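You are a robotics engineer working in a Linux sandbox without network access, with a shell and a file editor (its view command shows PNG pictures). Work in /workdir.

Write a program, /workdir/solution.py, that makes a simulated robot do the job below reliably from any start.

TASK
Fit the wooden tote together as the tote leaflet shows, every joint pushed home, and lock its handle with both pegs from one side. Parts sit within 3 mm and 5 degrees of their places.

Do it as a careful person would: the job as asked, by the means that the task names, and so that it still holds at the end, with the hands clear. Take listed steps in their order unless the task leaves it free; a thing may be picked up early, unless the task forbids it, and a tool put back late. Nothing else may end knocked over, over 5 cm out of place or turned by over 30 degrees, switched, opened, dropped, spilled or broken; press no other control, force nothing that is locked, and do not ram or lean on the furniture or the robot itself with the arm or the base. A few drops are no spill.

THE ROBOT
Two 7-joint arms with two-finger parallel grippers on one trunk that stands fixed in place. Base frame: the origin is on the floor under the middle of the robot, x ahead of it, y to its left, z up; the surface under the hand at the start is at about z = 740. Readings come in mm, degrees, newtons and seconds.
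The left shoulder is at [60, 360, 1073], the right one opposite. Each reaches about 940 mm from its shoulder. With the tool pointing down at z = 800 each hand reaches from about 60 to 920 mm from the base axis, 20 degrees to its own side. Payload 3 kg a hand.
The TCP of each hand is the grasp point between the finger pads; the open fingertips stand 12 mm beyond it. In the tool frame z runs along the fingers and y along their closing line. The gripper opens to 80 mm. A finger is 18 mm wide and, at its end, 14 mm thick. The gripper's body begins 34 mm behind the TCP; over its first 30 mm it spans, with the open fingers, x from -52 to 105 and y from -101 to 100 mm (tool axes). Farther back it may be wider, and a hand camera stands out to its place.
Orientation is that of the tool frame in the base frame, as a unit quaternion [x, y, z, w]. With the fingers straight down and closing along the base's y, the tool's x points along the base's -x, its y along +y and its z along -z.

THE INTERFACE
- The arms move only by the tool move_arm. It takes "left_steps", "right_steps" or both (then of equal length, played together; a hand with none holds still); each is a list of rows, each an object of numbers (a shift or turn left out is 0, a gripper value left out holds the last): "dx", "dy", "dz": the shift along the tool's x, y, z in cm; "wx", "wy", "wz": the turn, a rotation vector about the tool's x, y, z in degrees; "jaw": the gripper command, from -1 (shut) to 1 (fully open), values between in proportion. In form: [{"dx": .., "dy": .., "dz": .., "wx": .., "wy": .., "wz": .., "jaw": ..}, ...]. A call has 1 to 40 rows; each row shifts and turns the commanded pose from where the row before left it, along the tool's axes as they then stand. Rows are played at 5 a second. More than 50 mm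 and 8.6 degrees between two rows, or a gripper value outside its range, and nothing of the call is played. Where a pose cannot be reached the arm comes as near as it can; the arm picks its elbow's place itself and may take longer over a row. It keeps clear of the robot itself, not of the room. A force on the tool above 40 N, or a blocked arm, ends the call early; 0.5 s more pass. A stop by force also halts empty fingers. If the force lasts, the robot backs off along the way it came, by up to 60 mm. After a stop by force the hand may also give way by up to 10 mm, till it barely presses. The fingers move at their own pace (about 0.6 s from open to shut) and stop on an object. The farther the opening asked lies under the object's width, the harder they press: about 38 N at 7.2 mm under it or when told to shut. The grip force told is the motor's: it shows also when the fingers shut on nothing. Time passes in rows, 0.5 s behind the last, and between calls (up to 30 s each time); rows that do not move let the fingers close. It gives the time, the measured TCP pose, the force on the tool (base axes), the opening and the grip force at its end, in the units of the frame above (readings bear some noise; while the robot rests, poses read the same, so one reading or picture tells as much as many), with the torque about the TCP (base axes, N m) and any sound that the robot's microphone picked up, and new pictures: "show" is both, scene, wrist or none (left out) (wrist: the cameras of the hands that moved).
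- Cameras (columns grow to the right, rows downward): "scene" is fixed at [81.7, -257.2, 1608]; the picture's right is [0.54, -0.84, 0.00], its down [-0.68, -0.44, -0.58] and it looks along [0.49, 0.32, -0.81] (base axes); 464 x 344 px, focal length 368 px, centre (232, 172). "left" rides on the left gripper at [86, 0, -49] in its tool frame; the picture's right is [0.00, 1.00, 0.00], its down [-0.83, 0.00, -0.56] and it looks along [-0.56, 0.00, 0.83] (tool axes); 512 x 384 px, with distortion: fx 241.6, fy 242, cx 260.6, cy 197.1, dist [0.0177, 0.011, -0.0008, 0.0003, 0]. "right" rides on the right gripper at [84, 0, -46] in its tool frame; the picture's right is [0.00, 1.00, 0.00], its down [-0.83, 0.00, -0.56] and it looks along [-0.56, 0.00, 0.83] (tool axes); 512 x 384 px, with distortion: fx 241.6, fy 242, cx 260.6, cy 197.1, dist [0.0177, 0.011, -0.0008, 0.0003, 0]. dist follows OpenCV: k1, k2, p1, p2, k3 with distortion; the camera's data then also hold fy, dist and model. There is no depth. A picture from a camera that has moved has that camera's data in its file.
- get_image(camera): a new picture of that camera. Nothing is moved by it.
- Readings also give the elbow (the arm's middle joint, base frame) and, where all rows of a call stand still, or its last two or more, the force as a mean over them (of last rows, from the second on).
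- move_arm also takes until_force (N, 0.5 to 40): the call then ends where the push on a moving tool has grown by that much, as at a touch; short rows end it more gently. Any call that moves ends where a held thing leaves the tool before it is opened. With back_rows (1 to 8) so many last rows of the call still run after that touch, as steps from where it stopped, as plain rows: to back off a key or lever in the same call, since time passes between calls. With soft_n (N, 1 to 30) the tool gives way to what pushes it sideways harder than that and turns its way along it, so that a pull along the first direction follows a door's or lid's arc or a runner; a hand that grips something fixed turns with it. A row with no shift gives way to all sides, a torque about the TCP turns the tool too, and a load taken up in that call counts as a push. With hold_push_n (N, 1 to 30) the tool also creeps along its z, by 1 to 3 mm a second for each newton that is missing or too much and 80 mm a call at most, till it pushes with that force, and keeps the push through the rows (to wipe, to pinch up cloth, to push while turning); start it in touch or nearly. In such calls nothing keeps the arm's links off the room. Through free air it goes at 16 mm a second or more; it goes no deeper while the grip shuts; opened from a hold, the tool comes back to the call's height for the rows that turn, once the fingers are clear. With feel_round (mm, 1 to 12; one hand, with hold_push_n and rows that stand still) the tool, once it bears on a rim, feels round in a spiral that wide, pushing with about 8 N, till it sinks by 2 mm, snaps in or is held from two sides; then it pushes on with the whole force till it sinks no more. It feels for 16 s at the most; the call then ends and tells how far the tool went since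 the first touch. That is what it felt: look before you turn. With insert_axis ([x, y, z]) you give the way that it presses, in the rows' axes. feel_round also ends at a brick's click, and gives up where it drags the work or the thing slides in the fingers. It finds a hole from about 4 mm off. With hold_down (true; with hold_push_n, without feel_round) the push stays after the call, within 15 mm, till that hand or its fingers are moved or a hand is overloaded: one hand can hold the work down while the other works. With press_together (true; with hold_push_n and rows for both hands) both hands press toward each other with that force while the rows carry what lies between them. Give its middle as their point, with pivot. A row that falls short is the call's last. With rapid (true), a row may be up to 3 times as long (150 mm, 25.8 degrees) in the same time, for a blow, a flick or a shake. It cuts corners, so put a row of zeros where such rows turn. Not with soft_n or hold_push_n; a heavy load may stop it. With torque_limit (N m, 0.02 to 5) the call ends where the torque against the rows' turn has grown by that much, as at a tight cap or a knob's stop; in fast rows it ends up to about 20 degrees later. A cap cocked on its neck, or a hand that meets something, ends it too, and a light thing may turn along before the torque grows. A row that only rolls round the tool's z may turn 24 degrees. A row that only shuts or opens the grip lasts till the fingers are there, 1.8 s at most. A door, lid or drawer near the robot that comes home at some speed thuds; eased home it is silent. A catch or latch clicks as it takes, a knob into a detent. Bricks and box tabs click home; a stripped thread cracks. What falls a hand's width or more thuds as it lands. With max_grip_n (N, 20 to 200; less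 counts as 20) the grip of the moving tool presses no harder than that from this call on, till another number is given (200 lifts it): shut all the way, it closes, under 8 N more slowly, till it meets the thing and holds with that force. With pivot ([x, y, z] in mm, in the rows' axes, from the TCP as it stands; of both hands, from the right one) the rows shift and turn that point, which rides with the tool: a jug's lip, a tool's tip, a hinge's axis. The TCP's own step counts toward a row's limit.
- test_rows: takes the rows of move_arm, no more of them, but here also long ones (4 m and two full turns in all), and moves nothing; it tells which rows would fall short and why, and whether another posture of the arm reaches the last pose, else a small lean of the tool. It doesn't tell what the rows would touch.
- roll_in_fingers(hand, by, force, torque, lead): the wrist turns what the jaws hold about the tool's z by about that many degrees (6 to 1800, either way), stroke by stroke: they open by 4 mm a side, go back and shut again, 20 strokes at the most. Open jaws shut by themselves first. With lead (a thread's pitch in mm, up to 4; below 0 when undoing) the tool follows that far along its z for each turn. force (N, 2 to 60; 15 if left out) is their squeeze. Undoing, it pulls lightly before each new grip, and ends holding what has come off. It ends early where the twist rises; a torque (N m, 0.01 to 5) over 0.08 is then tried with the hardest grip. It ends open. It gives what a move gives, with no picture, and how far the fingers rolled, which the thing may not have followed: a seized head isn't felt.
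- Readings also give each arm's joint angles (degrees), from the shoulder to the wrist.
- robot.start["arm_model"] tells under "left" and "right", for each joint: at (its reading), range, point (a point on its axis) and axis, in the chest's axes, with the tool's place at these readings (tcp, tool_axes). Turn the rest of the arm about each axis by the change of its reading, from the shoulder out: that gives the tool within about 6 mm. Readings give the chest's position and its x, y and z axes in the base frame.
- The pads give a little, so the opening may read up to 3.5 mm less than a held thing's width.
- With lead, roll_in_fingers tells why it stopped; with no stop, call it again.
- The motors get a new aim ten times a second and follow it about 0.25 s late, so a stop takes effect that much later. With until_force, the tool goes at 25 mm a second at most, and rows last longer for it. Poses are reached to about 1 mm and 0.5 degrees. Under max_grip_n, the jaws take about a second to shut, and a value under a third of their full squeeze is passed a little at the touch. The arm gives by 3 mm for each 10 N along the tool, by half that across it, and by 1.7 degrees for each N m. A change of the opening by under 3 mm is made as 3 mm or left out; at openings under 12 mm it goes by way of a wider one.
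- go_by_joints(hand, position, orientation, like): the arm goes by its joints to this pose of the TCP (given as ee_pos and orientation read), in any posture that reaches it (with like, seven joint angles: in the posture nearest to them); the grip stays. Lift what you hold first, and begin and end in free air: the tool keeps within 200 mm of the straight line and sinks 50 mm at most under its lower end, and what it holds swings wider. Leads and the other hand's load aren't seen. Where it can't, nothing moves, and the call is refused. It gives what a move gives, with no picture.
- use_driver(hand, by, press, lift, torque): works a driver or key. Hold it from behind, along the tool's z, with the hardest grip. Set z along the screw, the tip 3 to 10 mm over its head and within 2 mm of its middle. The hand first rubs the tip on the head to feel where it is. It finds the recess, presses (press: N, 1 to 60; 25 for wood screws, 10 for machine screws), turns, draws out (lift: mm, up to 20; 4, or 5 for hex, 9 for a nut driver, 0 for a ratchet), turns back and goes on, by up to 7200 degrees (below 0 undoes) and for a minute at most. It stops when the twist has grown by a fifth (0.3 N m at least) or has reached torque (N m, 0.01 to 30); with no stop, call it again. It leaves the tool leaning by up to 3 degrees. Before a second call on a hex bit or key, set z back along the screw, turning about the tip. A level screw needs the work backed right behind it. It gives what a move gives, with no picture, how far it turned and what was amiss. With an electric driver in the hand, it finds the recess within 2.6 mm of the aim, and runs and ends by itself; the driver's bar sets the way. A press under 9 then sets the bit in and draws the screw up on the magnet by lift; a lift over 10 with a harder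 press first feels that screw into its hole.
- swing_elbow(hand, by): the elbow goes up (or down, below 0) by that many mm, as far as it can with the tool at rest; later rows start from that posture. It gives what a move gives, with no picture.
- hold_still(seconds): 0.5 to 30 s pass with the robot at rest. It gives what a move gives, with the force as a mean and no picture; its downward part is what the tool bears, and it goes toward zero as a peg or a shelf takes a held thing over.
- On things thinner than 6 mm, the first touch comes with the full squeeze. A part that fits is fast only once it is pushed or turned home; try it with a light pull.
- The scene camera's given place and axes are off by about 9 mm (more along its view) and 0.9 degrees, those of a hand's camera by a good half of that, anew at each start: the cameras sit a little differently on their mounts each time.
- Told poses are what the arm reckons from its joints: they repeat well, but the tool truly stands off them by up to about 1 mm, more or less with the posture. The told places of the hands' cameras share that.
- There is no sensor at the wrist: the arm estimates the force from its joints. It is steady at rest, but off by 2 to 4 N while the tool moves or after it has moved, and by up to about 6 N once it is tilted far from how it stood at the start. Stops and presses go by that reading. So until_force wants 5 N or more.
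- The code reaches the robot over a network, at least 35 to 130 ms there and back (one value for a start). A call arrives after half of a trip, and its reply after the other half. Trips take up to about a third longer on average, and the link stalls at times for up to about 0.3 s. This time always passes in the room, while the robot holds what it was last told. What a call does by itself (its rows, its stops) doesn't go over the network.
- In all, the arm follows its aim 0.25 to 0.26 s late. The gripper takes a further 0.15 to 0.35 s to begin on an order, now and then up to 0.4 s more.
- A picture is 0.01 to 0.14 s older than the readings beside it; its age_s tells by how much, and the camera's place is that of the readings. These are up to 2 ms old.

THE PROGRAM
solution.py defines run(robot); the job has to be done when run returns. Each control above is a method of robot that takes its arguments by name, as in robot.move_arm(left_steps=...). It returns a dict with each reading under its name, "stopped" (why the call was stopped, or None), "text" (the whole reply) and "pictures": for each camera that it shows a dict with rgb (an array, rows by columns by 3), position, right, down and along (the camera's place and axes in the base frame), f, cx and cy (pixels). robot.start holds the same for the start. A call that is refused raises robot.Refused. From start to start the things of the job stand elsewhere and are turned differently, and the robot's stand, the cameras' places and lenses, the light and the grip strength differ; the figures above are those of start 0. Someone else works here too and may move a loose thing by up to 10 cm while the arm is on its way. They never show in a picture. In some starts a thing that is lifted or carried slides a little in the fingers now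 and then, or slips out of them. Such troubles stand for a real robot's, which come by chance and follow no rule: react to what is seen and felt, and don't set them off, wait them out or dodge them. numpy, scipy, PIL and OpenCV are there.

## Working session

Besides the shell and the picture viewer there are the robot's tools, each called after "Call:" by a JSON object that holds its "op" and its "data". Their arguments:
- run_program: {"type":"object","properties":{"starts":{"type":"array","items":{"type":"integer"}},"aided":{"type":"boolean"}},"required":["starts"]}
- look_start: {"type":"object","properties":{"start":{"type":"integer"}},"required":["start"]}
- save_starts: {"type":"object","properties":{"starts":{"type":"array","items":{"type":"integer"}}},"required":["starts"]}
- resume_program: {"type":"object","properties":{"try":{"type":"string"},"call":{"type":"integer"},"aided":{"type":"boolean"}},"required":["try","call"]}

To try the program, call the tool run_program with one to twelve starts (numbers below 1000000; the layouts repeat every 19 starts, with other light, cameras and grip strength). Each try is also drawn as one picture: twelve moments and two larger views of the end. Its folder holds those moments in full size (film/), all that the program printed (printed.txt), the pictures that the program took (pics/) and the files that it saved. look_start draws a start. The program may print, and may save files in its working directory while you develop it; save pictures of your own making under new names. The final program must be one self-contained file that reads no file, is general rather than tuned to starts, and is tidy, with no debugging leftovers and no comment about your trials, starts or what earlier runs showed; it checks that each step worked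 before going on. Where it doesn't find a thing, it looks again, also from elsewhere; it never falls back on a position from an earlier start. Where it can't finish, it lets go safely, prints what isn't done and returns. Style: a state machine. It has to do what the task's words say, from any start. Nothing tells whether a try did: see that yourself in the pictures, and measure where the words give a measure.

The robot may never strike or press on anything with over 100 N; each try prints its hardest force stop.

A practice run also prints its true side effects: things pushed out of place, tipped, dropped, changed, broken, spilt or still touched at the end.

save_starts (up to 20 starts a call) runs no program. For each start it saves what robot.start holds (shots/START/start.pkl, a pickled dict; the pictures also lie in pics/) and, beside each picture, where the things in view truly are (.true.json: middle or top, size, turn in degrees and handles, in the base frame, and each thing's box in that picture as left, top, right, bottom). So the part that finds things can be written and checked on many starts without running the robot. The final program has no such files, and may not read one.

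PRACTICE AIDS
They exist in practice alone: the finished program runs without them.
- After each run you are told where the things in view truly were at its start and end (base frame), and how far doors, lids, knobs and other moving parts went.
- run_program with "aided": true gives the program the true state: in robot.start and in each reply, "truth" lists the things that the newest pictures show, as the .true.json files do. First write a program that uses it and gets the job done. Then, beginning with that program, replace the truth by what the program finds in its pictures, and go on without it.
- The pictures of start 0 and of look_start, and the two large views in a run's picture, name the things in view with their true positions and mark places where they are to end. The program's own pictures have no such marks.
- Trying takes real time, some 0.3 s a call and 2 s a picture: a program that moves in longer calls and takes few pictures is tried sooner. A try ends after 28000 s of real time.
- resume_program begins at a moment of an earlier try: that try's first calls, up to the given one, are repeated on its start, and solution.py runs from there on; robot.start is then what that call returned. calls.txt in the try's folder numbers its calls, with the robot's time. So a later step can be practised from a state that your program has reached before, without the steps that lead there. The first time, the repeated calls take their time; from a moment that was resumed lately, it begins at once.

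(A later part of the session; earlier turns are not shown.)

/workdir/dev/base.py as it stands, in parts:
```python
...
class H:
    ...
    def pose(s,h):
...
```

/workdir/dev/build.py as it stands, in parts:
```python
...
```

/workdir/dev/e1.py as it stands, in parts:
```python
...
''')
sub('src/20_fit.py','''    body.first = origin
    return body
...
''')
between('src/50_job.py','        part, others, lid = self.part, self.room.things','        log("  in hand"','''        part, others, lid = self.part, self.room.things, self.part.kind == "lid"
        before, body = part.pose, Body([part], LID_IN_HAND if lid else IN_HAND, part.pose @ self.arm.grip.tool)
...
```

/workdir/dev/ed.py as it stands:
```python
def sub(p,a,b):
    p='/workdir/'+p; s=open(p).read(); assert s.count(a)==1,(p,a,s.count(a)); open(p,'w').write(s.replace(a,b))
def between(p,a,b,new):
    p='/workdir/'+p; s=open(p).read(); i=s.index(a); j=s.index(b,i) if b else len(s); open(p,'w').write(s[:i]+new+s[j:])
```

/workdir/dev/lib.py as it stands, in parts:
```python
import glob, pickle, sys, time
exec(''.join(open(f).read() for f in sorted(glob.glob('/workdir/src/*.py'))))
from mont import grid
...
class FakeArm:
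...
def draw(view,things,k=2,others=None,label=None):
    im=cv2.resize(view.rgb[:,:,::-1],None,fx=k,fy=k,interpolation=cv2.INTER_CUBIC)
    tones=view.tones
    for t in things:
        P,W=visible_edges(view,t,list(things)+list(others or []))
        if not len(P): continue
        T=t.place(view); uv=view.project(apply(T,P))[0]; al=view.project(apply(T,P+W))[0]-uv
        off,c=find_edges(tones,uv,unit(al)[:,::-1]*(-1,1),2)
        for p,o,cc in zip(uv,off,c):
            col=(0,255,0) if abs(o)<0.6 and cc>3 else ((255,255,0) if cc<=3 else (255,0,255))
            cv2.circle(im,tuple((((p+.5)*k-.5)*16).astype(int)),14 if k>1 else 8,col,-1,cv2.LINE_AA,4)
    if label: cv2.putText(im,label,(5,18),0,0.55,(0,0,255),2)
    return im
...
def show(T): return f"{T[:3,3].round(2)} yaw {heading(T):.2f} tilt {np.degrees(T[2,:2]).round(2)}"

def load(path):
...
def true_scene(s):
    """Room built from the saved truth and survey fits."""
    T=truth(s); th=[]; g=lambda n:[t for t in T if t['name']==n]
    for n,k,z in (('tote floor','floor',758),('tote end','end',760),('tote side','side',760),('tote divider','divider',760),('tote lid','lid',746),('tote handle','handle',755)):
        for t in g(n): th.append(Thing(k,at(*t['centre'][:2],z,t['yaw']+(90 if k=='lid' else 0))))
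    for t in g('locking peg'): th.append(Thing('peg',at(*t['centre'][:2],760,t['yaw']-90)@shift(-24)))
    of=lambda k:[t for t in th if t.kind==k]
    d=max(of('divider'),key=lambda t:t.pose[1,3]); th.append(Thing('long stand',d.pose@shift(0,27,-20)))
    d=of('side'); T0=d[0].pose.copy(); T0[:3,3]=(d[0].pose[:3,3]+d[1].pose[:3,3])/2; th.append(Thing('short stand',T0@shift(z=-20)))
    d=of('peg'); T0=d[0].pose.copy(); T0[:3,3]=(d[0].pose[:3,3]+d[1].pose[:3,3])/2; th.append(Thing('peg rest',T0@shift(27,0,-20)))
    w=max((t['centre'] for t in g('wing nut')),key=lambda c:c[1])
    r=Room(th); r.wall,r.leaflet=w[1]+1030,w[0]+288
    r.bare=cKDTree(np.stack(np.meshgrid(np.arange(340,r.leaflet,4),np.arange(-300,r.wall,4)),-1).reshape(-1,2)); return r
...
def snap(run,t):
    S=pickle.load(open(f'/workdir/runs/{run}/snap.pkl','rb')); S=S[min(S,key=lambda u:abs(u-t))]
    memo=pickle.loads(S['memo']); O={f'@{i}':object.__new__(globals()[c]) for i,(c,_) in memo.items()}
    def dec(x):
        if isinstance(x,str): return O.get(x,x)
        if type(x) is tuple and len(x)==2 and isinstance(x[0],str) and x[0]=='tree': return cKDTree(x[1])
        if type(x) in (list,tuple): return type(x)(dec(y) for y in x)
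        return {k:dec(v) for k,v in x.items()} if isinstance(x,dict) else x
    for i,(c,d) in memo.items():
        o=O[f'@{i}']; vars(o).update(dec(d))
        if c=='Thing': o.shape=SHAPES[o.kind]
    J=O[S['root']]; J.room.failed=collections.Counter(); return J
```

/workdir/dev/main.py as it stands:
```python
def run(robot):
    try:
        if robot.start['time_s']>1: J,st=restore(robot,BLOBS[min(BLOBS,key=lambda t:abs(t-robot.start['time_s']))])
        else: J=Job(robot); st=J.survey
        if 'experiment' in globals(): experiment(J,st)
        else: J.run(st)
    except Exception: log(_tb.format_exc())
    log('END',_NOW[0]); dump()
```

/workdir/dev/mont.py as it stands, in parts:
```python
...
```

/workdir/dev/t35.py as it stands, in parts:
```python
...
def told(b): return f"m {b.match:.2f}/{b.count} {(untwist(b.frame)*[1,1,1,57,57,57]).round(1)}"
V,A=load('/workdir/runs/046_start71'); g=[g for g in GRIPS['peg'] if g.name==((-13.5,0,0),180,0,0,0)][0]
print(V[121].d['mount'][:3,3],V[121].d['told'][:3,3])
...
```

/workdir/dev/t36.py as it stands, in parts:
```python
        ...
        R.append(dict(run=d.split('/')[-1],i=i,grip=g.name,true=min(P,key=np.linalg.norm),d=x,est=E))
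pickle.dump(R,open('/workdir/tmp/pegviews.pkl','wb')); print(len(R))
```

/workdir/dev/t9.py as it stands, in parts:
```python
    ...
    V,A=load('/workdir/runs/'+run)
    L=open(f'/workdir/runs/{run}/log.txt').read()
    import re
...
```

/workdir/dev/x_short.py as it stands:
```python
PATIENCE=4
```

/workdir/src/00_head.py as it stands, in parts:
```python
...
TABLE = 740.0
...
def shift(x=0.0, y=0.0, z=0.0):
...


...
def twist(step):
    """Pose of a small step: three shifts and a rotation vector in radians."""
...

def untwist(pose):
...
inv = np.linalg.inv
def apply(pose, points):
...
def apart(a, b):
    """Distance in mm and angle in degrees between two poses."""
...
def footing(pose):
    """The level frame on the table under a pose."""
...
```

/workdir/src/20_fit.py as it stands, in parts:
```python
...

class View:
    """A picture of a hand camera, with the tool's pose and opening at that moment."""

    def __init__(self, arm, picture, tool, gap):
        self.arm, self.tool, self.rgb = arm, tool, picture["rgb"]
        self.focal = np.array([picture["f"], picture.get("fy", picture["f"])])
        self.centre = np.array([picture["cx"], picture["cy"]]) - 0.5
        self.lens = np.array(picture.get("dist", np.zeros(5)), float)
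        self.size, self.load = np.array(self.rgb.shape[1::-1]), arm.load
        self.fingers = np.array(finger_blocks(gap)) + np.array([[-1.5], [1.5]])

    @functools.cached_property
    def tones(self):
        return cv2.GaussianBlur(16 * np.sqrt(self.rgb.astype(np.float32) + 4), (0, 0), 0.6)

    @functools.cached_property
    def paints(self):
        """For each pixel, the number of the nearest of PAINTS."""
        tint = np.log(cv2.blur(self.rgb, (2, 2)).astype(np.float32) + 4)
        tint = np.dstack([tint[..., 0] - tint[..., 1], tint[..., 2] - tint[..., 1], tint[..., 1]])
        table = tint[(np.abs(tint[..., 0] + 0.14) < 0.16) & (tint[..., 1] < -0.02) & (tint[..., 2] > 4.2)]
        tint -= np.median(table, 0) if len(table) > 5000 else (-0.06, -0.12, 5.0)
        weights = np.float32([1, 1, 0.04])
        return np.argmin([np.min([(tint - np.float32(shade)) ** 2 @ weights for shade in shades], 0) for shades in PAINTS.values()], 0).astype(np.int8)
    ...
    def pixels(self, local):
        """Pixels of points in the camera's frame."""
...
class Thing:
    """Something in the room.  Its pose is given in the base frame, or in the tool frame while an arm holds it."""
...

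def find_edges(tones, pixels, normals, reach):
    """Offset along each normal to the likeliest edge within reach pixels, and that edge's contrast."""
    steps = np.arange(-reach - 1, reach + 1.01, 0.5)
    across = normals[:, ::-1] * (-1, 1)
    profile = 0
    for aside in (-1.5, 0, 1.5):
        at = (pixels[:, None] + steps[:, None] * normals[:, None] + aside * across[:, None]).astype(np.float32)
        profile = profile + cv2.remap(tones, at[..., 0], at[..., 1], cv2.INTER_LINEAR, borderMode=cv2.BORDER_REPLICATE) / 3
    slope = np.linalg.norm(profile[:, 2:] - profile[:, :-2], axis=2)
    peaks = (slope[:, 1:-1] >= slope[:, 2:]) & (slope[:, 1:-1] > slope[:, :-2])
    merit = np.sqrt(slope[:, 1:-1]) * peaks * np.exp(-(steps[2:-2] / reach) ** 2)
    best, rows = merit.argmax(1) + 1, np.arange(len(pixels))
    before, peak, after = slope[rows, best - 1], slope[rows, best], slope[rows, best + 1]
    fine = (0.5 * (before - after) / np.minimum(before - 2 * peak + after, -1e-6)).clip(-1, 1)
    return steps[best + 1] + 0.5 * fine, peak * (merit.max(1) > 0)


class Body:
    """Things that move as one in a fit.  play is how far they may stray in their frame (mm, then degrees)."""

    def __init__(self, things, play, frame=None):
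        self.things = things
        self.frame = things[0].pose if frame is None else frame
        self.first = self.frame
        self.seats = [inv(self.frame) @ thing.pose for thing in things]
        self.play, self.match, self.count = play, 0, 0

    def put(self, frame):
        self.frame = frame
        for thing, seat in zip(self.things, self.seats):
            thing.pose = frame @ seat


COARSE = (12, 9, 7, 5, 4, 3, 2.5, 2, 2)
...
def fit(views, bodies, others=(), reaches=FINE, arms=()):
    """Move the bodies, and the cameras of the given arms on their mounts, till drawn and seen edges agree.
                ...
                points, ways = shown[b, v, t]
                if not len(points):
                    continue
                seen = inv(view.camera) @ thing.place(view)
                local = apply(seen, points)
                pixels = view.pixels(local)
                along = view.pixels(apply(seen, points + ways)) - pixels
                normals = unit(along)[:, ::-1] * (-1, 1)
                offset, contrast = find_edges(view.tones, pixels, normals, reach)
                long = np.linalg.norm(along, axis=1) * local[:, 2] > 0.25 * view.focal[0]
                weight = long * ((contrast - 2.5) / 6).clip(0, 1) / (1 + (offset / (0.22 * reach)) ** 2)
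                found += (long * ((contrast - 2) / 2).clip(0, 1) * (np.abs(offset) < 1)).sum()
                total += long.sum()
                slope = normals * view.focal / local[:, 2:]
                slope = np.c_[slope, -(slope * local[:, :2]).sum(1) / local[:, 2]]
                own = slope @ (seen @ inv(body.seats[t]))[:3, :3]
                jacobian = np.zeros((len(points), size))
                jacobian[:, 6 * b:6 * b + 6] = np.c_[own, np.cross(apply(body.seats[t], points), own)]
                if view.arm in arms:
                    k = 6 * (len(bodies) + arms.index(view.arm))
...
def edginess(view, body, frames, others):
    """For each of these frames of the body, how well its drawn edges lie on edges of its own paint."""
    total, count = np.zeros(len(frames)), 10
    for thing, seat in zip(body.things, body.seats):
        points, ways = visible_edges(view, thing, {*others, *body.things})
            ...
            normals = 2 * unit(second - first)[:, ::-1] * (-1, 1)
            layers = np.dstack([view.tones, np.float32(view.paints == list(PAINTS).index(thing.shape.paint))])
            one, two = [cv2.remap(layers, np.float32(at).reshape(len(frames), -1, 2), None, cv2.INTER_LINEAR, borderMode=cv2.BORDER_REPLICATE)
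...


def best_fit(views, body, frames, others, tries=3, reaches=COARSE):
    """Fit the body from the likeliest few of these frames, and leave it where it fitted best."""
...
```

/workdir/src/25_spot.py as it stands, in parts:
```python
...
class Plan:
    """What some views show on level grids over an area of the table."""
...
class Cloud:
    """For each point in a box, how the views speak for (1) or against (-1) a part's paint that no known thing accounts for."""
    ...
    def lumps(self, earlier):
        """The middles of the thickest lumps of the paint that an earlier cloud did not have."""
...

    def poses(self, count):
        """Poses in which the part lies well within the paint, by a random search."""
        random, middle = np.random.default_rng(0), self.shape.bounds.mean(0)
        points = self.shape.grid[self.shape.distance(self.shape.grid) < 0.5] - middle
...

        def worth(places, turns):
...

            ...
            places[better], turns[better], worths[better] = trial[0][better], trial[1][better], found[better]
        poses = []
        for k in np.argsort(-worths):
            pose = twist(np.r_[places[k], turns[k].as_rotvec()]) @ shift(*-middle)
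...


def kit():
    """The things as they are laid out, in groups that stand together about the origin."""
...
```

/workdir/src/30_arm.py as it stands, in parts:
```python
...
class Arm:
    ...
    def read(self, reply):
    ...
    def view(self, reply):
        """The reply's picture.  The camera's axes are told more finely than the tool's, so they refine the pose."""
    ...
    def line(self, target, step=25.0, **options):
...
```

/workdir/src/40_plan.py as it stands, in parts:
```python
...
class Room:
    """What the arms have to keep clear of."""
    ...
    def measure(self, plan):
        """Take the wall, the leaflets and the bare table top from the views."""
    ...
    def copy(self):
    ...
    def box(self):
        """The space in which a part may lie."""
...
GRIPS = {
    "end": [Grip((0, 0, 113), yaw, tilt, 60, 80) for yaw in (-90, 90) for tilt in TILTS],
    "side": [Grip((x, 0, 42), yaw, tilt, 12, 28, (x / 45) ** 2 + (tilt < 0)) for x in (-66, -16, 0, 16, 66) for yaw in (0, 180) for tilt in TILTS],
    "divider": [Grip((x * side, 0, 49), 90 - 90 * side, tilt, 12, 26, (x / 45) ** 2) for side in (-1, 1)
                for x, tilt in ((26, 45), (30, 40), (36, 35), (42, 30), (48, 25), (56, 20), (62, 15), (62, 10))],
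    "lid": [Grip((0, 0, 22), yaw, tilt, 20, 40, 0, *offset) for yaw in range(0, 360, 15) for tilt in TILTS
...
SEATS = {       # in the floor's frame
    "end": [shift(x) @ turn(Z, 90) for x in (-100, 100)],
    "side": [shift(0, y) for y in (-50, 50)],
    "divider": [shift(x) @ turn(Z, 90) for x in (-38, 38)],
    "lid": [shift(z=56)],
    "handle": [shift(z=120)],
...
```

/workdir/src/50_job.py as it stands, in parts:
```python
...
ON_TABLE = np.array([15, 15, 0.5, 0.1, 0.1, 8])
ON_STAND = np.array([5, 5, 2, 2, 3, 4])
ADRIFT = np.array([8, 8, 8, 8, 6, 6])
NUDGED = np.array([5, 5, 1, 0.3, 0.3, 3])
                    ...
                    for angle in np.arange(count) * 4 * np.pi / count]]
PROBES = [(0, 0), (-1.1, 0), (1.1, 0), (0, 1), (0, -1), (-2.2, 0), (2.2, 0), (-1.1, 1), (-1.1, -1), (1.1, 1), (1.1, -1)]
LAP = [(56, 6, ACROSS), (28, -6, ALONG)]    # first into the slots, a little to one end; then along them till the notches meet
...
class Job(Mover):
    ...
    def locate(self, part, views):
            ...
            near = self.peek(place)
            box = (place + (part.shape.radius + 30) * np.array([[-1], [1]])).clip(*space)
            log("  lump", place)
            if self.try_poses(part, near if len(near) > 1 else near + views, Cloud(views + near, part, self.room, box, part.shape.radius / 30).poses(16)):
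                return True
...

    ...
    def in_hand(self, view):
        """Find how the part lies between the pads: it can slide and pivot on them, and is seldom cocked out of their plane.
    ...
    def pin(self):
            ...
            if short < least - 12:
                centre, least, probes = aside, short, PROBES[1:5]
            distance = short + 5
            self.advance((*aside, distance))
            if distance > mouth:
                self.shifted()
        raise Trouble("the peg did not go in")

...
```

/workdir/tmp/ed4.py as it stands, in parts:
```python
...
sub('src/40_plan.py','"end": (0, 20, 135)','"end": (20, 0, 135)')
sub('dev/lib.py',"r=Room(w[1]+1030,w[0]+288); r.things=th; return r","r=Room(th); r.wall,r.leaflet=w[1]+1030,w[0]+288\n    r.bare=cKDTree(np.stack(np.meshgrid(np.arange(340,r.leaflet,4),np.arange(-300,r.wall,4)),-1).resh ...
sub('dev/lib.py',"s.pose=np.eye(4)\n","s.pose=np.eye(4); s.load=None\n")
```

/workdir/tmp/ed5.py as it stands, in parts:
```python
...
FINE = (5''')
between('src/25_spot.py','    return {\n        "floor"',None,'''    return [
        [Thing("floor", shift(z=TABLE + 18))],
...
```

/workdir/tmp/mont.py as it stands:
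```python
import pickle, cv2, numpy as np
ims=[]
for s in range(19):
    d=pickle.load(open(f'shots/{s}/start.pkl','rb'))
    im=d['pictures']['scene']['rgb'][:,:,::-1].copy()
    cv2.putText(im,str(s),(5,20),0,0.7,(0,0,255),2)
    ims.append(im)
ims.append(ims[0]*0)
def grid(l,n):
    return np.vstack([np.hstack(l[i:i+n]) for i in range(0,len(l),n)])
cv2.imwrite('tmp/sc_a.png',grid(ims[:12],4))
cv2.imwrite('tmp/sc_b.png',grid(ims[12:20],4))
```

```bash
cd /workdir/dev; cat > e2.py <<'E'
from ed import *
sub('src/20_fit.py','''    @functools.cached_property
    def tones(self):
        return cv2.GaussianBlur(16 * np.sqrt(self.rgb.astype(np.float32) + 4), (0, 0), 0.6)
''','''    @functools.cached_property
    def light(self):
        """The picture in linear light, where a blurred edge lies midway between its sides."""
        return cv2.GaussianBlur((self.rgb.astype(np.float32) + 4) ** GAMMA, (0, 0), 0.6)
''')
sub('src/20_fit.py','''

class View:''','''GAMMA = 2.2


def tone(light):
    """Light on a scale in which edges in the shade stand out as well."""
    return 16 * light ** (0.5 / GAMMA)


class View:''')
between('src/20_fit.py','def find_edges(','class Body','''def find_edges(light, pixels, normals, reach):
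    """Offset along each normal to the likeliest edge within reach pixels, and that edge's contrast."""
    steps = np.arange(-reach - 2, reach + 2.01, 0.5)
    across = normals[:, ::-1] * (-1, 1)
    profile = 0
    for aside in (-1.5, 0, 1.5):
        at = (pixels[:, None] + steps[:, None] * normals[:, None] + aside * across[:, None]).astype(np.float32)
        profile = profile + cv2.remap(light, at[..., 0], at[..., 1], cv2.INTER_LINEAR, borderMode=cv2.BORDER_REPLICATE) / 3
    slope, contrast = [np.linalg.norm(line[:, 2:] - line[:, :-2], axis=2) for line in (profile, tone(profile))]
    peaks = (slope[:, 1:-1] >= slope[:, 2:]) & (slope[:, 1:-1] > slope[:, :-2]) & (np.abs(steps[2:-2]) <= reach)
    merit = np.sqrt(contrast[:, 1:-1]) * peaks * np.exp(-(steps[2:-2] / reach) ** 2)
    best, rows = merit.argmax(1) + 1, np.arange(len(pixels))
    before, peak, after = slope[rows, best - 1], slope[rows, best], slope[rows, best + 1]
    fine = (0.5 * (before - after) / np.minimum(before - 2 * peak + after, -1e-6)).clip(-1, 1)
    return steps[best + 1] + 0.5 * fine, contrast[rows, best] * (merit.max(1) > 0)


''')
sub('src/20_fit.py','np.arange(-reach - 2, reach + 2.01, 0.5)','np.arange(-reach - 1, reach + 1.01, 0.5)')
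sub('src/20_fit.py',' & (np.abs(steps[2:-2]) <= reach)','')
sub('src/20_fit.py','find_edges(view.tones,','find_edges(view.light,')
sub('src/20_fit.py','np.dstack([view.tones,','np.dstack([tone(view.light),')
sub('dev/lib.py','tones=view.tones','tones=view.light')
E
cp -r ../src ../tmp/src_bak6; python e2.py
cat > t38.py <<'E'
import sys,glob
src=sys.argv[1]
s=open('lib.py').read().replace("'/workdir/src/*.py'",repr(src+'/*.py')); exec(s)
g0={g.name:g for g in GRIPS['peg']}
R=pickle.load(open('/workdir/tmp/pegviews.pkl','rb'))
def log(*a): pass
def told(b): told.m=b.match
out=[];last=None
for r in R:
    d=r['d']; a=FakeArm(d['hand']); a.mount=d['mount']; p=dict(d['picture']); p['rgb']=cv2.imdecode(p['rgb'],1); v=View(a,p,d['tool'],d['gap']); v.id=r['i']
    g=g0[r['grip']]; T=[Thing(k_,p) for k_,p in d['things']]
    peg=min((t for t in T if t.kind=='peg'),key=lambda t:apart(t.pose,v.tool)[0]); peg.holder=a
    peg.pose=last[2] if last and last[0]==r['run'] and r['i']-last[1]<3 else inv(g.tool)
    J=object.__new__(Job); J.room=Room(T); J.part=peg; J.arm=a; a.grip=g; a.gap=17; J.in_hand(v); last=r['run'],r['i'],peg.pose
    u=untwist(peg.pose@g.tool); e=(apply(peg.pose,np.array([24.,0,0]))-r['true'])@peg.pose[:3,:3]
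    out.append([told.m,u[2],u[4]*57,e[2]]); print(r['run'][4:],r['i'],np.round(out[-1],2),end=' | ' if len(out)%3 else '\n')
print(np.mean(out,0),np.std(out,0))
E
python t38.py /workdir/tmp/src_bak6 | tail -1;  python t38.py /workdir/src
```

```text
[ 0.8   0.11 -1.98  0.01] [0.06 0.69 1.88 0.73]
start66 74 [ 0.91  0.53 -0.1   0.77] | start66 75 [0.89 0.4  0.   1.13] | start66 77 [0.85 0.37 0.06 1.27]
start66 78 [0.87 0.41 0.13 1.31] | start66 82 [ 0.86 -0.74  1.21  1.28] | start66 83 [ 0.86 -0.78  1.12  0.39]
start66 85 [ 0.86 -0.67  1.33  1.42] | start66 86 [ 0.85 -0.67  1.32  0.82] | start70 91 [ 0.91 -0.71 -0.66  0.24]
start70 92 [ 0.86 -0.62 -0.49  0.31] | start70 94 [ 0.89 -0.57 -0.41  0.39] | start70 95 [ 0.89 -0.61 -0.47  0.93]
start70 99 [ 0.77 -0.33 -2.78  0.7 ] | start70 100 [ 0.79 -0.41 -3.78 -0.25] | start70 102 [ 0.82 -0.55 -4.47 -0.18]
start70 103 [ 0.8  -0.32 -3.36  0.28] | start77 68 [ 0.9   0.77 -0.95  1.4 ] | start77 69 [ 0.86  0.96 -0.63  0.21]
start77 71 [ 0.85  0.99 -0.74  0.64] | start77 72 [ 0.85  1.05 -0.59  0.77] | start77 76 [ 0.82  0.82 -1.32  1.2 ]
start77 77 [ 0.84  0.94 -1.38  1.07] | start77 79 [ 0.79  0.93 -1.37  1.23] | start77 80 [ 0.78  0.87 -1.5   1.07]
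start78 81 [ 0.82  0.43 -0.13  0.11] | start78 82 [ 0.8  -0.13 -0.87  0.18] | start78 84 [ 0.84  0.39 -0.34 -0.12]
start78 85 [ 0.8  -0.15 -0.72  0.83] | start71 114 [ 0.85  0.18 -0.78  0.38] | start71 115 [ 0.81 -0.18 -1.16  0.57]
start71 117 [ 0.8   0.19 -0.66  0.9 ] | start71 121 [ 0.83  0.18  0.48 -0.17] | start71 122 [ 0.76  1.17 -2.07  0.73]
start71 124 [ 0.77 -0.05 -3.75  0.54] | start71 125 [ 0.79  1.49 -2.35 -0.14] | start71 126 [ 0.76  2.01 -1.56  0.22]
start72 71 [ 0.85  0.82 -0.4   0.26] | start72 72 [ 0.8   1.08 -0.23  0.49] | start72 74 [ 0.82  0.11 -1.19  0.62]
start72 75 [ 0.82 -0.27 -2.07 -0.17] | start72 79 [ 0.85 -0.16 -0.37  0.35] | start72 80 [ 0.87 -0.12 -0.18  0.48]
start72 82 [ 0.83 -0.02  0.16  0.36] | start72 83 [ 0.86 -0.08  0.    0.45] | start73 72 [ 0.82 -1.01 -0.55  0.11]
start73 73 [ 0.82 -0.77 -4.21  0.01] | start73 75 [ 0.84 -0.84 -4.37  0.06] | start73 76 [ 0.86 -0.74 -4.11  0.48]
start73 80 [ 0.84 -0.9  -4.8   0.2 ] | start73 81 [ 0.78 -0.46 -4.01  0.55] | start73 83 [ 0.75 -0.37 -3.83  0.77]
[ 0.83  0.08 -1.25  0.54] [0.04 0.71 1.63 0.45]
```

```bash
cd /workdir/dev; cat > t39.py <<'E'
import sys,glob,re
src=sys.argv[1]
s=open('lib.py').read().replace("'/workdir/src/*.py'",repr(src+'/*.py')); exec(s)
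N={'peg':'locking peg'}
def err(t,tr):
    c=apply(t.pose,t.shape.bounds.mean(0)); L=[np.array(x['centre']) for x in tr if x['name']==N.get(t.kind,'tote '+t.kind)]
    return min((p-c for p in L),key=np.linalg.norm) if L else None
M=collections.defaultdict(list); Er=collections.defaultdict(list); t0=time.time()
for run in ('045_start66','045_start70','045_start77','046_start71','046_start72','046_start73'):
    V,A=load('/workdir/runs/'+run); arms=list(A.values())
    G=kit(); T=[Thing(k,p) for k,p in V[9].d['things']] if run not in('045_start66','045_start70','046_start72') else [Thing(k,p) for k,p in V[8].d['things']]
    B=[];i=0
    for g in G:
        b=Body(g,ON_TABLE,footing(g[0].pose)); b.first=footing(T[i].pose); b.put(b.first); i+=len(g); B.append(b)
    for a in arms: a.mount=[v for v in V[8:] if v.arm is a][0].d['mount'].copy()
    fit(V[:8],B,(),COARSE,arms); M['survey']+=[b.match for b in B]
    for l in open(f'/workdir/runs/{run}/log.txt'):
        m=re.match(r'  (see|seated) (\w+ )?(\d+) m',l)
        if not m: continue
        i=int(m.group(3))
        if i+1>=len(V): continue
        v=V[i]; T=[Thing(k,p) for k,p in V[i+1].d['things']]
        t=min((t for t in T if t.shape.paint!='blue' and t.kind!='floor' and (not m.group(2) or t.kind==m.group(2).strip())),key=lambda t:np.linalg.norm((t.pose-v.tool)[:2,3]))
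        if m.group(1)=='see':
            t.pose=min((p for k,p in v.d['things'] if k==t.kind),key=lambda p:np.linalg.norm((p-v.tool)[:2,3])); b=Body([t],ON_STAND); key='see '+t.kind
        else:
            F=T[0]; on=[u for u in T if u is F or u.shape.paint!='blue' and any(apart(F.pose@s,u.pose)[0]<8 for s in SEATS[u.kind])]; b=Body(on,NUDGED); key='tote'; t=F
        fit([v],[b],T,COARSE); M[key].append(b.match); e=err(t,v.d['truth'])
        if e is not None and np.abs(e).max()<6: Er[key].append(e)
for k in M: print(k,len(M[k]),np.round([np.mean(M[k]),np.percentile(M[k],10)],2),np.mean(Er[k],0) if Er[k] else '',np.std(Er[k],0) if Er[k] else '')
print(time.time()-t0)
E
python t39.py /workdir/tmp/src_bak6 > ../tmp/a.txt & python t39.py /workdir/src > ../tmp/b.txt; wait; cat ../tmp/a.txt ../tmp/b.txt
```

```text
Traceback (most recent call last):
  File "/workdir/dev/t39.py", line 23, in <module>
    t=min((t for t in T if t.shape.paint!='blue' and t.kind!='floor' and (not m.group(2) or t.kind==m.group(2).strip())),key=lambda t:np.linalg.norm((t.pose-v.tool)[:2,3]))
ValueError: min() iterable argument is empty
Traceback (most recent call last):
  File "/workdir/dev/t39.py", line 23, in <module>
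    t=min((t for t in T if t.shape.paint!='blue' and t.kind!='floor' and (not m.group(2) or t.kind==m.group(2).strip())),key=lambda t:np.linalg.norm((t.pose-v.tool)[:2,3]))
ValueError: min() iterable argument is empty
```

```bash
cd /workdir/dev; sed -i "s/        if not m: continue/        if not m or 'floor' in l: continue/" t39.py; python t39.py /workdir/tmp/src_bak6 > ../tmp/a.txt & python t39.py /workdir/src > ../tmp/b.txt; wait; cat ../tmp/a.txt ../tmp/b.txt
```

```text
survey 36 [0.89 0.81]  
see end 28 [0.78 0.75] [0.17 0.15 0.22] [0.58 0.43 0.29]
tote 59 [0.84 0.77] [ 0.09 -0.13 -0.11] [0.63 0.71 0.47]
see side 26 [0.96 0.94] [-0.08  0.93 -0.1 ] [0.83 1.04 0.56]
see divider 32 [0.84 0.06] [-0.15 -0.28  0.19] [0.44 0.73 0.45]
see lid 16 [0.7 0. ] [ 0.05  0.16 -0.86] [0.47 0.58 0.35]
see handle 17 [0.96 0.93] [-0.18  0.78  0.27] [0.54 1.08 1.16]
see peg 32 [0.86 0.8 ] [ 0.82 -0.4  -1.12] [0.84 0.62 0.77]
17.001975059509277
survey 36 [0.86 0.79]  
see end 28 [0.77 0.74] [0.14 0.04 0.31] [0.59 0.35 0.25]
tote 59 [0.81 0.71] [ 0.1  -0.07 -0.1 ] [0.65 0.68 0.51]
see side 26 [0.96 0.93] [-0.09  0.21  0.95] [0.51 0.46 0.46]
see divider 32 [0.84 0.05] [-0.28 -0.35  0.46] [0.44 0.75 0.42]
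see lid 16 [0.67 0.  ] [ 0.04  0.41 -0.53] [0.46 0.4  0.5 ]
see handle 17 [0.95 0.91] [-0.1   1.01  1.05] [0.61 1.4  1.39]
see peg 32 [0.85 0.74] [ 0.73 -0.55 -1.58] [0.87 0.83 0.84]
17.900633096694946
```

```bash
cd /workdir/dev; rm -rf ../tmp/vA ../tmp/vB; cp -r ../src ../tmp/vA; cp -r ../src ../tmp/vB; sed -i 's/^GAMMA = 2.2/GAMMA = 1.5/' ../tmp/vA/20_fit.py
python - <<'E'
from ed import *
between('tmp/vB/20_fit.py','    steps = np.arange(-reach - 1','class Body','''    steps = np.arange(-reach - 2, reach + 2.01, 0.5)
    across = normals[:, ::-1] * (-1, 1)
    profile = 0
    for aside in (-1.5, 0, 1.5):
        at = (pixels[:, None] + steps[:, None] * normals[:, None] + aside * across[:, None]).astype(np.float32)
        profile = profile + cv2.remap(light, at[..., 0], at[..., 1], cv2.INTER_LINEAR, borderMode=cv2.BORDER_REPLICATE) / 3
    slope, contrast = [np.linalg.norm(line[:, 2:] - line[:, :-2], axis=2) for line in (profile, tone(profile))]
    summits = lambda s: (s[:, 1:-1] >= s[:, 2:]) & (s[:, 1:-1] > s[:, :-2])
    p1, p2 = summits(slope), summits(contrast)
    p2 &= ~ndimage.maximum_filter1d(p1, 7, axis=1)
    merit = np.sqrt(contrast[:, 1:-1]) * (p1 | p2) * np.exp(-(steps[2:-2] / reach) ** 2) * (np.abs(steps[2:-2]) <= reach)
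    best, rows = merit.argmax(1) + 1, np.arange(len(pixels))
    slope = np.where(p1[rows, best - 1][:, None], slope, contrast)
    before, peak, after = slope[rows, best - 1], slope[rows, best], slope[rows, best + 1]
    fine = (0.5 * (before - after) / np.minimum(before - 2 * peak + after, -1e-6)).clip(-1, 1)
    return steps[best + 1] + 0.5 * fine, contrast[rows, best] * (merit.max(1) > 0)


''')
E
(python t39.py /workdir/tmp/vA; python t38.py /workdir/tmp/vA | tail -1) > ../tmp/a.txt & (python t39.py /workdir/tmp/vB;python t38.py /workdir/tmp/vB | tail -1) > ../tmp/b.txt; wait; cat ../tmp/a.txt ../tmp/b.txt
```

```text
survey 36 [0.88 0.81]  
see end 28 [0.78 0.76] [0.16 0.08 0.3 ] [0.58 0.37 0.26]
tote 59 [0.82 0.73] [ 0.09 -0.1  -0.08] [0.64 0.69 0.47]
see side 26 [0.96 0.94] [-0.15  0.54  0.53] [0.58 0.61 0.32]
see divider 32 [0.84 0.06] [-0.23 -0.31  0.37] [0.41 0.78 0.3 ]
see lid 16 [0.69 0.  ] [ 0.05  0.33 -0.62] [0.47 0.42 0.45]
see handle 17 [0.96 0.93] [-0.08  0.92  0.67] [0.48 1.3  1.22]
see peg 32 [0.86 0.79] [ 0.79 -0.46 -1.39] [0.86 0.74 0.79]
18.676364421844482
[ 0.82  0.07 -1.53  0.36] [0.04 0.67 1.65 0.52]
survey 36 [0.87 0.8 ]  
see end 28 [0.78 0.76] [0.14 0.05 0.32] [0.59 0.35 0.26]
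tote 59 [0.82 0.74] [ 0.09 -0.07 -0.1 ] [0.65 0.68 0.51]
see side 26 [0.96 0.94] [-0.1   0.21  0.95] [0.51 0.46 0.46]
see divider 32 [0.84 0.05] [-0.28 -0.37  0.45] [0.44 0.76 0.42]
see lid 16 [0.68 0.  ] [ 0.04  0.3  -0.61] [0.43 0.43 0.5 ]
see handle 17 [0.96 0.92] [-0.11  0.97  1.04] [0.61 1.38 1.39]
see peg 32 [0.85 0.73] [ 0.74 -0.53 -1.55] [0.86 0.83 0.85]
20.27106738090515
[ 0.84  0.06 -1.28  0.54] [0.04 0.71 1.64 0.45]
```

```bash
cd /workdir/dev; sed -i 's/^GAMMA = 2.2/GAMMA = 1.9/; s/(np.abs(offset) < 1))/(np.abs(offset) < 1.1))/' ../src/20_fit.py; python t39.py /workdir/src > ../tmp/a.txt & python t38.py /workdir/src | tail -8; wait; cat ../tmp/a.txt; cat t27.py
```

```text
start71 117 [ 0.83  0.11 -0.85  0.85] | start71 121 [ 0.84  0.21  0.32 -0.3 ] | start71 122 [ 0.78  1.12 -2.45  0.53]
start71 124 [ 0.81 -0.1  -4.1   0.37] | start71 125 [ 0.76  1.24 -3.07 -0.33] | start71 126 [ 0.78  1.81 -2.22  0.01]
start72 71 [ 0.89  0.82 -0.49  0.21] | start72 72 [ 0.84  0.91 -0.44  0.52] | start72 74 [ 0.82 -0.1  -1.64  0.55]
start72 75 [ 0.83 -0.28 -2.16 -0.21] | start72 79 [ 0.88 -0.15 -0.47  0.28] | start72 80 [ 0.89 -0.12 -0.31  0.38]
start72 82 [0.86 0.   0.04 0.26] | start72 83 [ 0.89 -0.07 -0.16  0.33] | start73 72 [ 0.83 -0.98 -0.53  0.09]
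start73 73 [ 0.83 -0.73 -4.2  -0.04] | start73 75 [ 0.85 -0.81 -4.38  0.  ] | start73 76 [ 0.88 -0.7  -4.13  0.42]
start73 80 [ 0.85 -0.78 -4.59  0.16] | start73 81 [ 0.8  -0.4  -3.94  0.52] | start73 83 [ 0.79 -0.35 -3.85  0.73]
[ 0.84  0.07 -1.37  0.47] [0.04 0.68 1.63 0.48]
survey 36 [0.89 0.82]  
see end 28 [0.8  0.77] [0.15 0.06 0.31] [0.58 0.36 0.25]
tote 59 [0.84 0.75] [ 0.1  -0.09 -0.08] [0.64 0.69 0.49]
see side 26 [0.97 0.94] [-0.13  0.35  0.77] [0.53 0.5  0.39]
see divider 32 [0.84 0.06] [-0.25 -0.35  0.43] [0.42 0.76 0.36]
see lid 16 [0.7 0. ] [ 0.05  0.38 -0.56] [0.47 0.39 0.47]
see handle 17 [0.96 0.93] [-0.05  0.95  0.84] [0.5  1.34 1.29]
see peg 32 [0.88 0.79] [ 0.76 -0.51 -1.5 ] [0.87 0.79 0.81]
17.008112907409668
from lib import *
run,kind,a,b=sys.argv[1],sys.argv[2],int(sys.argv[3]),int(sys.argv[4])
V,A=load('/workdir/runs/'+run); views=V[a:b]
for v in views: v.arm.mount=v.d['mount']
T=[Thing(k,p) for k,p in V[b].d['things']]
name={'peg':'locking peg'}.get(kind,'tote '+kind); tr=[np.array(x['centre']) for v in views for x in v.d['truth'] if x['name']==name]
mid=lambda t:apply(t.pose,t.shape.bounds.mean(0))
part=max((t for t in T if t.kind==kind),key=lambda t:min(np.linalg.norm(mid(t)-c) for c in tr)); known=[t for t in T if t is not part]
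r=Room(T); r.measure(Plan(V[:8])); print(r.wall,r.leaflet,np.unique(tr,axis=0))
r0=Room([Thing(k,p) for k,p in V[8].d["things"]]); r0.wall,r0.leaflet=r.wall,r.leaflet; C0=Cloud(V[:8],part,r0,r.box(),5)
t0=time.time(); C=Cloud(views,part,r,r.box(),5); print(time.time()-t0,[p for p in C.lumps(C0)])
im=cv2.resize((C.votes.clip(0).max(2)*255).astype(np.uint8)[::-1,::-1],None,fx=2.5,fy=2.5,interpolation=0); im=cv2.cvtColor(im,cv2.COLOR_GRAY2BGR)
col=np.array([(0,120,0),(255,0,0),(0,0,255),(0,140,255),(150,220,255),(20,50,90),(255,255,255)],np.uint8)
ims=[cv2.resize(np.vstack([v.rgb[:,:,::-1],col[v.paints]]),None,fx=.5,fy=.5,interpolation=cv2.INTER_AREA) for v in views]
G=np.hstack(ims); pad=np.zeros((im.shape[0],G.shape[1],3),np.uint8); pad[:,:im.shape[1]]=im; cv2.imwrite('../tmp/m.png',np.vstack([G,pad]))

for place in list(C.lumps(C0))[:2]:
    t0=time.time(); box=(place+(part.shape.radius+30)*np.array([[-1],[1]])).clip(*r.box())
    poses=Cloud(views,part,r,box,part.shape.radius/30).poses(16); t1=time.time()
    b=best_fit(views,Body([part],ADRIFT),poses,T,16); print(place,round(b.match,2),mid(part),show(part.pose),t1-t0,time.time()-t1)
```

```bash
cd /workdir/dev; cat > e3.py <<'E'
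from ed import *
between('src/50_job.py','PROBES = [','LAP = ','''PROBES = np.array([(0, 0), (-1, 0), (1, 0), (0, 1), (0, -1), (-2, 0), (2, 0), (-1, 1), (1, -1), (-1, -1), (1, 1), (-3, 0), (3, 0)]) * (1.6, 1.2)
''')
sub('src/50_job.py','centre, least, probes = aside, short, PROBES[1:5]','centre, least, probes = aside, short, list(0.7 * PROBES[1:5])')
sub('src/50_job.py','            if distance > mouth:\n','            if distance > mouth - 3:\n')
sub('src/50_job.py','box = (place + (part.shape.radius + 30) * np','box = (place + (1.5 * part.shape.radius + 10) * np')
sub('src/50_job.py','part.shape.radius / 30).poses(16)):','part.shape.radius / 28).poses()):')
between('src/25_spot.py','    def poses(self, count):','        random, middle','''    def poses(self):
        """Poses in which the part lies well within the paint, by a random search: some free ones, and some flat on the table."""
''')
between('src/25_spot.py','        poses = []\n','def kit','''        def best_of(places, turns, count):
            poses = []
            for k in np.argsort(-worth(places, turns)):
                pose = twist(np.r_[places[k], turns[k].as_rotvec()]) @ shift(*-middle)
                if len(poses) < count and all(np.abs(apply(pose, points) - apply(other, points)).max() > 8 for other in poses):
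                    poses.append(pose)
            return poses

        headings = np.arctan2(*turns.apply(X).T[1::-1])
        flat = Rotation.from_euler("ZX", list(itertools.product(headings, np.arange(4) * np.pi / 2)))
        heights = TABLE + np.abs(flat.as_matrix()[:, 2]) @ (self.shape.bounds[1] - middle)
        return best_of(places, turns, 12) + best_of(np.c_[places[:, :2].repeat(4, 0), heights], flat, 8)


''')
sub('src/25_spot.py','''        def best_of(''','''
        def best_of(''')
E
python e3.py; cat > t27.py <<'E'
from lib import *
run,kind,a,b=sys.argv[1],sys.argv[2],int(sys.argv[3]),int(sys.argv[4])
V,A=load('/workdir/runs/'+run); views=V[a:b]
for v in views: v.arm.mount=v.d['mount']
T=[Thing(k,p) for k,p in V[b].d['things']]
name={'peg':'locking peg'}.get(kind,'tote '+kind); tr=[np.array(x['centre']) for v in views for x in v.d['truth'] if x['name']==name]
mid=lambda t:apply(t.pose,t.shape.bounds.mean(0))
part=max((t for t in T if t.kind==kind),key=lambda t:min(np.linalg.norm(mid(t)-c) for c in tr)); known=[t for t in T if t is not part]
r=Room(T); r.measure(Plan(V[:8])); print(r.wall,r.leaflet,np.unique(tr,axis=0))
r0=Room([Thing(k,p) for k,p in V[8].d["things"]]); r0.wall,r0.leaflet=r.wall,r.leaflet; C0=Cloud(V[:8],part,r0,r.box(),5)
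t0=time.time(); C=Cloud(views,part,r,r.box(),5); print(time.time()-t0,[p for p in C.lumps(C0)])
for n,place in enumerate(list(C.lumps(C0))[:2]):
    near=V[b+3*n:b+3*n+3]
    t0=time.time(); box=(place+(1.5*part.shape.radius+10)*np.array([[-1],[1]])).clip(*r.box())
    poses=Cloud(views+near,part,r,box,part.shape.radius/28).poses(); t1=time.time()
    B=best_fit(near,Body([part],ADRIFT),poses,T,len(poses)); print(place,round(B.match,2),mid(part),show(part.pose),t1-t0,time.time()-t1)
E
python t27.py 046_start74 handle 75 81; grep -n "lump\|hunt\|see \|search" ../runs/044_start6[04]/log.txt | grep -B1 -A1 lump | cut -c1-150 | head -24
```

```text
648.0 848.0 [[746. -72. 753.]]
5.238806486129761 [array([735., -10., 765.]), array([ 760., -140.,  765.]), array([575., 190., 865.])]
[735. -10. 765.] 0.59 [749.73 -80.95 758.21] [749.73 -80.95 758.21] yaw -81.74 tilt [-0.63 27.9 ] 3.3306355476379395 1.2371129989624023
[ 760. -140.  765.] 0.75 [744.16 -76.16 755.73] [744.16 -76.16 755.73] yaw 98.15 tilt [ -0.07 -14.56] 2.8166301250457764 1.1498477458953857
```

```bash
cd /workdir/dev; cat >> t27.py <<'E'
    if len(sys.argv)>5:
        for p in poses:
            B=best_fit(near,Body([part],ADRIFT),[p],T,1); print('   ',show(p),'->',round(B.match,2),mid(part))
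E
python t27.py 046_start74 handle 75 81 v | cut -c1-120 | head -24
```

```text
648.0 848.0 [[746. -72. 753.]]
4.918089866638184 [array([735., -10., 765.]), array([ 760., -140.,  765.]), array([575., 190., 865.])]
[735. -10. 765.] 0.59 [749.73 -80.95 758.21] [749.73 -80.95 758.21] yaw -81.74 tilt [-0.63 27.9 ] 3.5279877185821533 1.2
    [745.66 -72.06 761.24] yaw 99.97 tilt [  1.85 -30.9 ] -> 0.55 [748.24 -72.72 758.89]
    [746.43 -66.86 760.05] yaw -80.84 tilt [  0.74 -29.63] -> 0.58 [748.33 -70.63 757.91]
    [744.21 -65.73 762.75] yaw 98.38 tilt [-2.83 26.95] -> 0.49 [745.4  -66.98 763.14]
    [746.87 -78.16 761.52] yaw 101.50 tilt [ 2.93 26.21] -> 0.54 [748.36 -77.37 760.7 ]
    [746.46 -74.26 761.83] yaw -79.54 tilt [-2.57 23.86] -> 0.56 [748.32 -74.   759.3 ]
    [746.25 -65.07 757.69] yaw 99.11 tilt [ 0.21 14.69] -> 0.5 [747.63 -69.92 757.6 ]
    [748.12 -75.62 759.02] yaw -82.00 tilt [ 0.02 29.59] -> 0.59 [748.98 -75.34 757.86]
    [745.18 -63.62 761.69] yaw 100.63 tilt [ 2.39 36.88] -> 0.52 [747.2  -68.84 760.51]
    [743.66 -55.21 761.  ] yaw 98.38 tilt [-1.7  28.57] -> 0.59 [746.5  -57.67 758.04]
    [748.34 -83.8  760.98] yaw -80.64 tilt [-1.45 29.16] -> 0.59 [749.73 -80.95 758.21]
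    [742.91 -67.12 764.48] yaw 95.62 tilt [ -4.98 -33.11] -> 0.49 [745.04 -68.33 762.9 ]
    [745.7  -68.22 759.51] yaw 100.42 tilt [ 2.07 -5.6 ] -> 0.57 [746.33 -72.85 754.17]
    [746.43 -66.86 755.4 ] yaw -80.84 tilt [0. 0.] -> 0.55 [746.2  -72.47 752.33]
    [746.25 -65.07 755.4 ] yaw 99.11 tilt [0. 0.] -> 0.51 [745.88 -69.4  752.43]
    [748.12 -75.62 755.4 ] yaw -82.00 tilt [0. 0.] -> 0.51 [746.59 -73.63 752.79]
    [746.43 -66.86 755.4 ] yaw -80.84 tilt [0. 0.] -> 0.56 [746.2  -72.51 752.3 ]
    [746.25 -65.07 755.4 ] yaw 99.11 tilt [-0.  0.] -> 0.51 [745.87 -69.28 752.47]
    [746.46 -74.26 755.4 ] yaw -79.54 tilt [0. 0.] -> 0.54 [745.35 -73.96 753.37]
    [744.25 -58.54 755.4 ] yaw -80.89 tilt [0. 0.] -> 0.56 [744.62 -64.73 753.04]
    [744.25 -58.54 755.4 ] yaw -80.89 tilt [-0. -0.] -> 0.56 [744.63 -64.75 753.03]
[ 760. -140.  765.] 0.75 [744.16 -76.16 755.73] [744.16 -76.16 755.73] yaw 98.15 tilt [ -0.07 -14.56] 3.1929686069488525
```

```bash
cd /workdir/dev; python - <<'E'
from ed import *
between('src/25_spot.py','        headings = np.arctan2','def kit','''        poses, headings = best_of(places, turns, 12), np.arctan2(*turns.apply(X).T[1::-1])
        for roll in np.arange(4) * np.pi / 2:
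            flat = Rotation.from_rotvec(headings[:, None] * Z) * Rotation.from_rotvec(roll * X)
            heights = TABLE + np.abs(flat.as_matrix()[:, 2]) @ (self.shape.bounds[1] - middle)
            poses += best_of(np.c_[places[:, :2], heights], flat, 3)
        return poses


''')
E
python t27.py 046_start74 handle 75 81 | cut -c1-140;  python t27.py 046_start74 handle 105 111 | cut -c1-140; python t25.py 2>&1 | tail -3; cat t25.py | head -30
```

```text
648.0 848.0 [[746. -72. 753.]]
5.124711036682129 [array([735., -10., 765.]), array([ 760., -140.,  765.]), array([575., 190., 865.])]
[735. -10. 765.] 0.89 [745.71 -72.92 752.54] [745.71 -72.92 752.54] yaw -81.77 tilt [ 0.03 57.3 ] 3.468235492706299 1.3913524150848389
[ 760. -140.  765.] 0.92 [745.83 -72.76 752.18] [745.83 -72.76 752.18] yaw -81.81 tilt [ 0.08 57.3 ] 2.838651180267334 1.3860259056091309
648.0 848.0 [[746. -72. 753.]]
5.180026531219482 [array([735., -10., 765.]), array([ 760., -140.,  765.]), array([ 750., -350.,  805.])]
[735. -10. 765.] 0.88 [745.84 -73.01 752.48] [745.84 -73.01 752.48] yaw -81.77 tilt [ 0.03 57.3 ] 3.632301092147827 1.4617509841918945
[ 760. -140.  765.] 0.9 [745.84 -72.8  752.18] [745.84 -72.8  752.18] yaw 98.21 tilt [ -0.12 -57.3 ] 2.9918854236602783 1.491353988647461
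    A=fake_arms(); rng=np.random.default_rng(int(sys.argv[2]))
                                                 ~~~~~~~~^^^
IndexError: list index out of range
from lib import *
A=fake_arms(); rng=np.random.default_rng(int(sys.argv[2]))
def lie(kind):
    if kind in('end','side','divider'): return shift(z=TABLE+SHAPES[kind].bounds[1,1])@turn(X,rng.choice([-90,90]))@shift(*-SHAPES[kind].bounds.mean(0))
    if kind=='handle': return shift(z=TABLE+13)@turn(X,90)
    if kind=='lid': return shift(z=TABLE+28.5)@turn(Y,30)@turn(X,180)
    return shift(z=TABLE+7.8)@turn(Y,4.5) if rng.random()<.5 else shift(z=TABLE+16)@turn(Y,-90)
r=true_scene(int(sys.argv[1])); tote=r.things[:1]
for kind in ORDER:
    parts=[t for t in r.things if t.kind==kind]; p=parts[0]; seat=tote[0].pose@SEATS[kind][0]
    for _ in range(3):
        while True:
            p.pose=shift(rng.uniform(420,720),rng.uniform(-200,420))@turn(Z,rng.uniform(0,360))@lie(kind)
            if r.table_room(p,p.pose)>5: break
        t0=time.time(); m=plan_move(r,dict.fromkeys(A,0),p,seat); R=plan_relay(r,A,p,[seat]) if m[0]>=NO_WAY else None
        print(kind,p.pose[:2,3].round(),f'direct {m[0]:.1f}',R and (round(R[0],1),*([R[1].hand,np.round(R[2].name[0]),R[2].name[1:],R[3].name,R[4][:3,3].round()] if len(R)>1 else [])),f'{time.time()-t0:.0f}s',flush=True)
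    for q,s in zip(parts,SEATS[kind]): q.pose=tote[0].pose@s; tote.append(q)
```

```bash
cd /workdir; python dev/build.py dev/x_short.py 046_start74:540.2
```

```text
046_start74 search 540.2 call 347
```

Call:
{"op": "resume_program", "data": {"try": "runs/046_start74", "call": 347, "aided": true}}

```text
start 74: the program ran to its end; ended at 921 s after 250 calls; force stops 0; side effects: none; picture: runs/047_start74/film.png
truly, at the start (base frame, mm): tote floor middle [527.0, 167.0, 749.0], turned 97.0 degrees; tote end middle [610.0, 503.0, 819.0], turned -23.0 degrees; tote side middle [658.0, -145.0, 788.0], turned -87.0 degrees; tote divider middle [570.0, 408.0, 788.0], turned -23.0 degrees; locking peg middle [464.0, -51.0, 760.0], turned 59.0 degrees; tote end middle [590.0, 456.0, 819.0], turned -23.0 degrees; tote side middle [710.0, -142.0, 788.0], turned -87.0 degrees; tote divider middle [551.0, 361.0, 788.0], turned -23.0 degrees; locking peg middle [439.0, -93.0, 760.0], turned 59.0 degrees; tote lid middle [754.0, 235.0, 756.0], turned -6.0 degrees; tote handle middle [781.0, -116.0, 755.0], turned -83.0 degrees; wing nut middle [559.0, -380.0, 752.0], turned 110.0 degrees; round spacer middle [632.0, -385.0, 750.0], turned 90.0 degrees; wing nut middle [559.0, -455.0, 752.0], turned 110.0 degrees; round spacer middle [632.0, -455.0, 750.0], turned 90.0 degrees; round spacer middle [702.0, -385.0, 750.0], turned 90.0 degrees
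truly, at the end (base frame, mm): tote floor middle [531.0, 168.0, 749.0], turned 99.0 degrees; tote end middle [547.0, 69.0, 817.0], turned -171.0 degrees; tote side middle [581.0, 176.0, 786.0], turned -81.0 degrees; tote divider middle [525.0, 206.0, 786.0], turned 9.0 degrees; locking peg middle [510.0, 267.0, 877.0], turned 99.0 degrees; tote end middle [516.0, 267.0, 817.0], turned -171.0 degrees; tote side middle [482.0, 161.0, 786.0], turned -81.0 degrees; tote divider middle [537.0, 130.0, 786.0], turned 9.0 degrees; locking peg middle [540.0, 69.0, 877.0], turned 99.0 degrees; tote lid middle [530.0, 168.0, 824.0], turned 99.0 degrees; tote handle middle [531.0, 169.0, 878.0], turned 99.0 degrees; wing nut middle [559.0, -455.0, 752.0], turned 110.0 degrees; wing nut middle [559.0, -380.0, 752.0], turned 110.0 degrees
```

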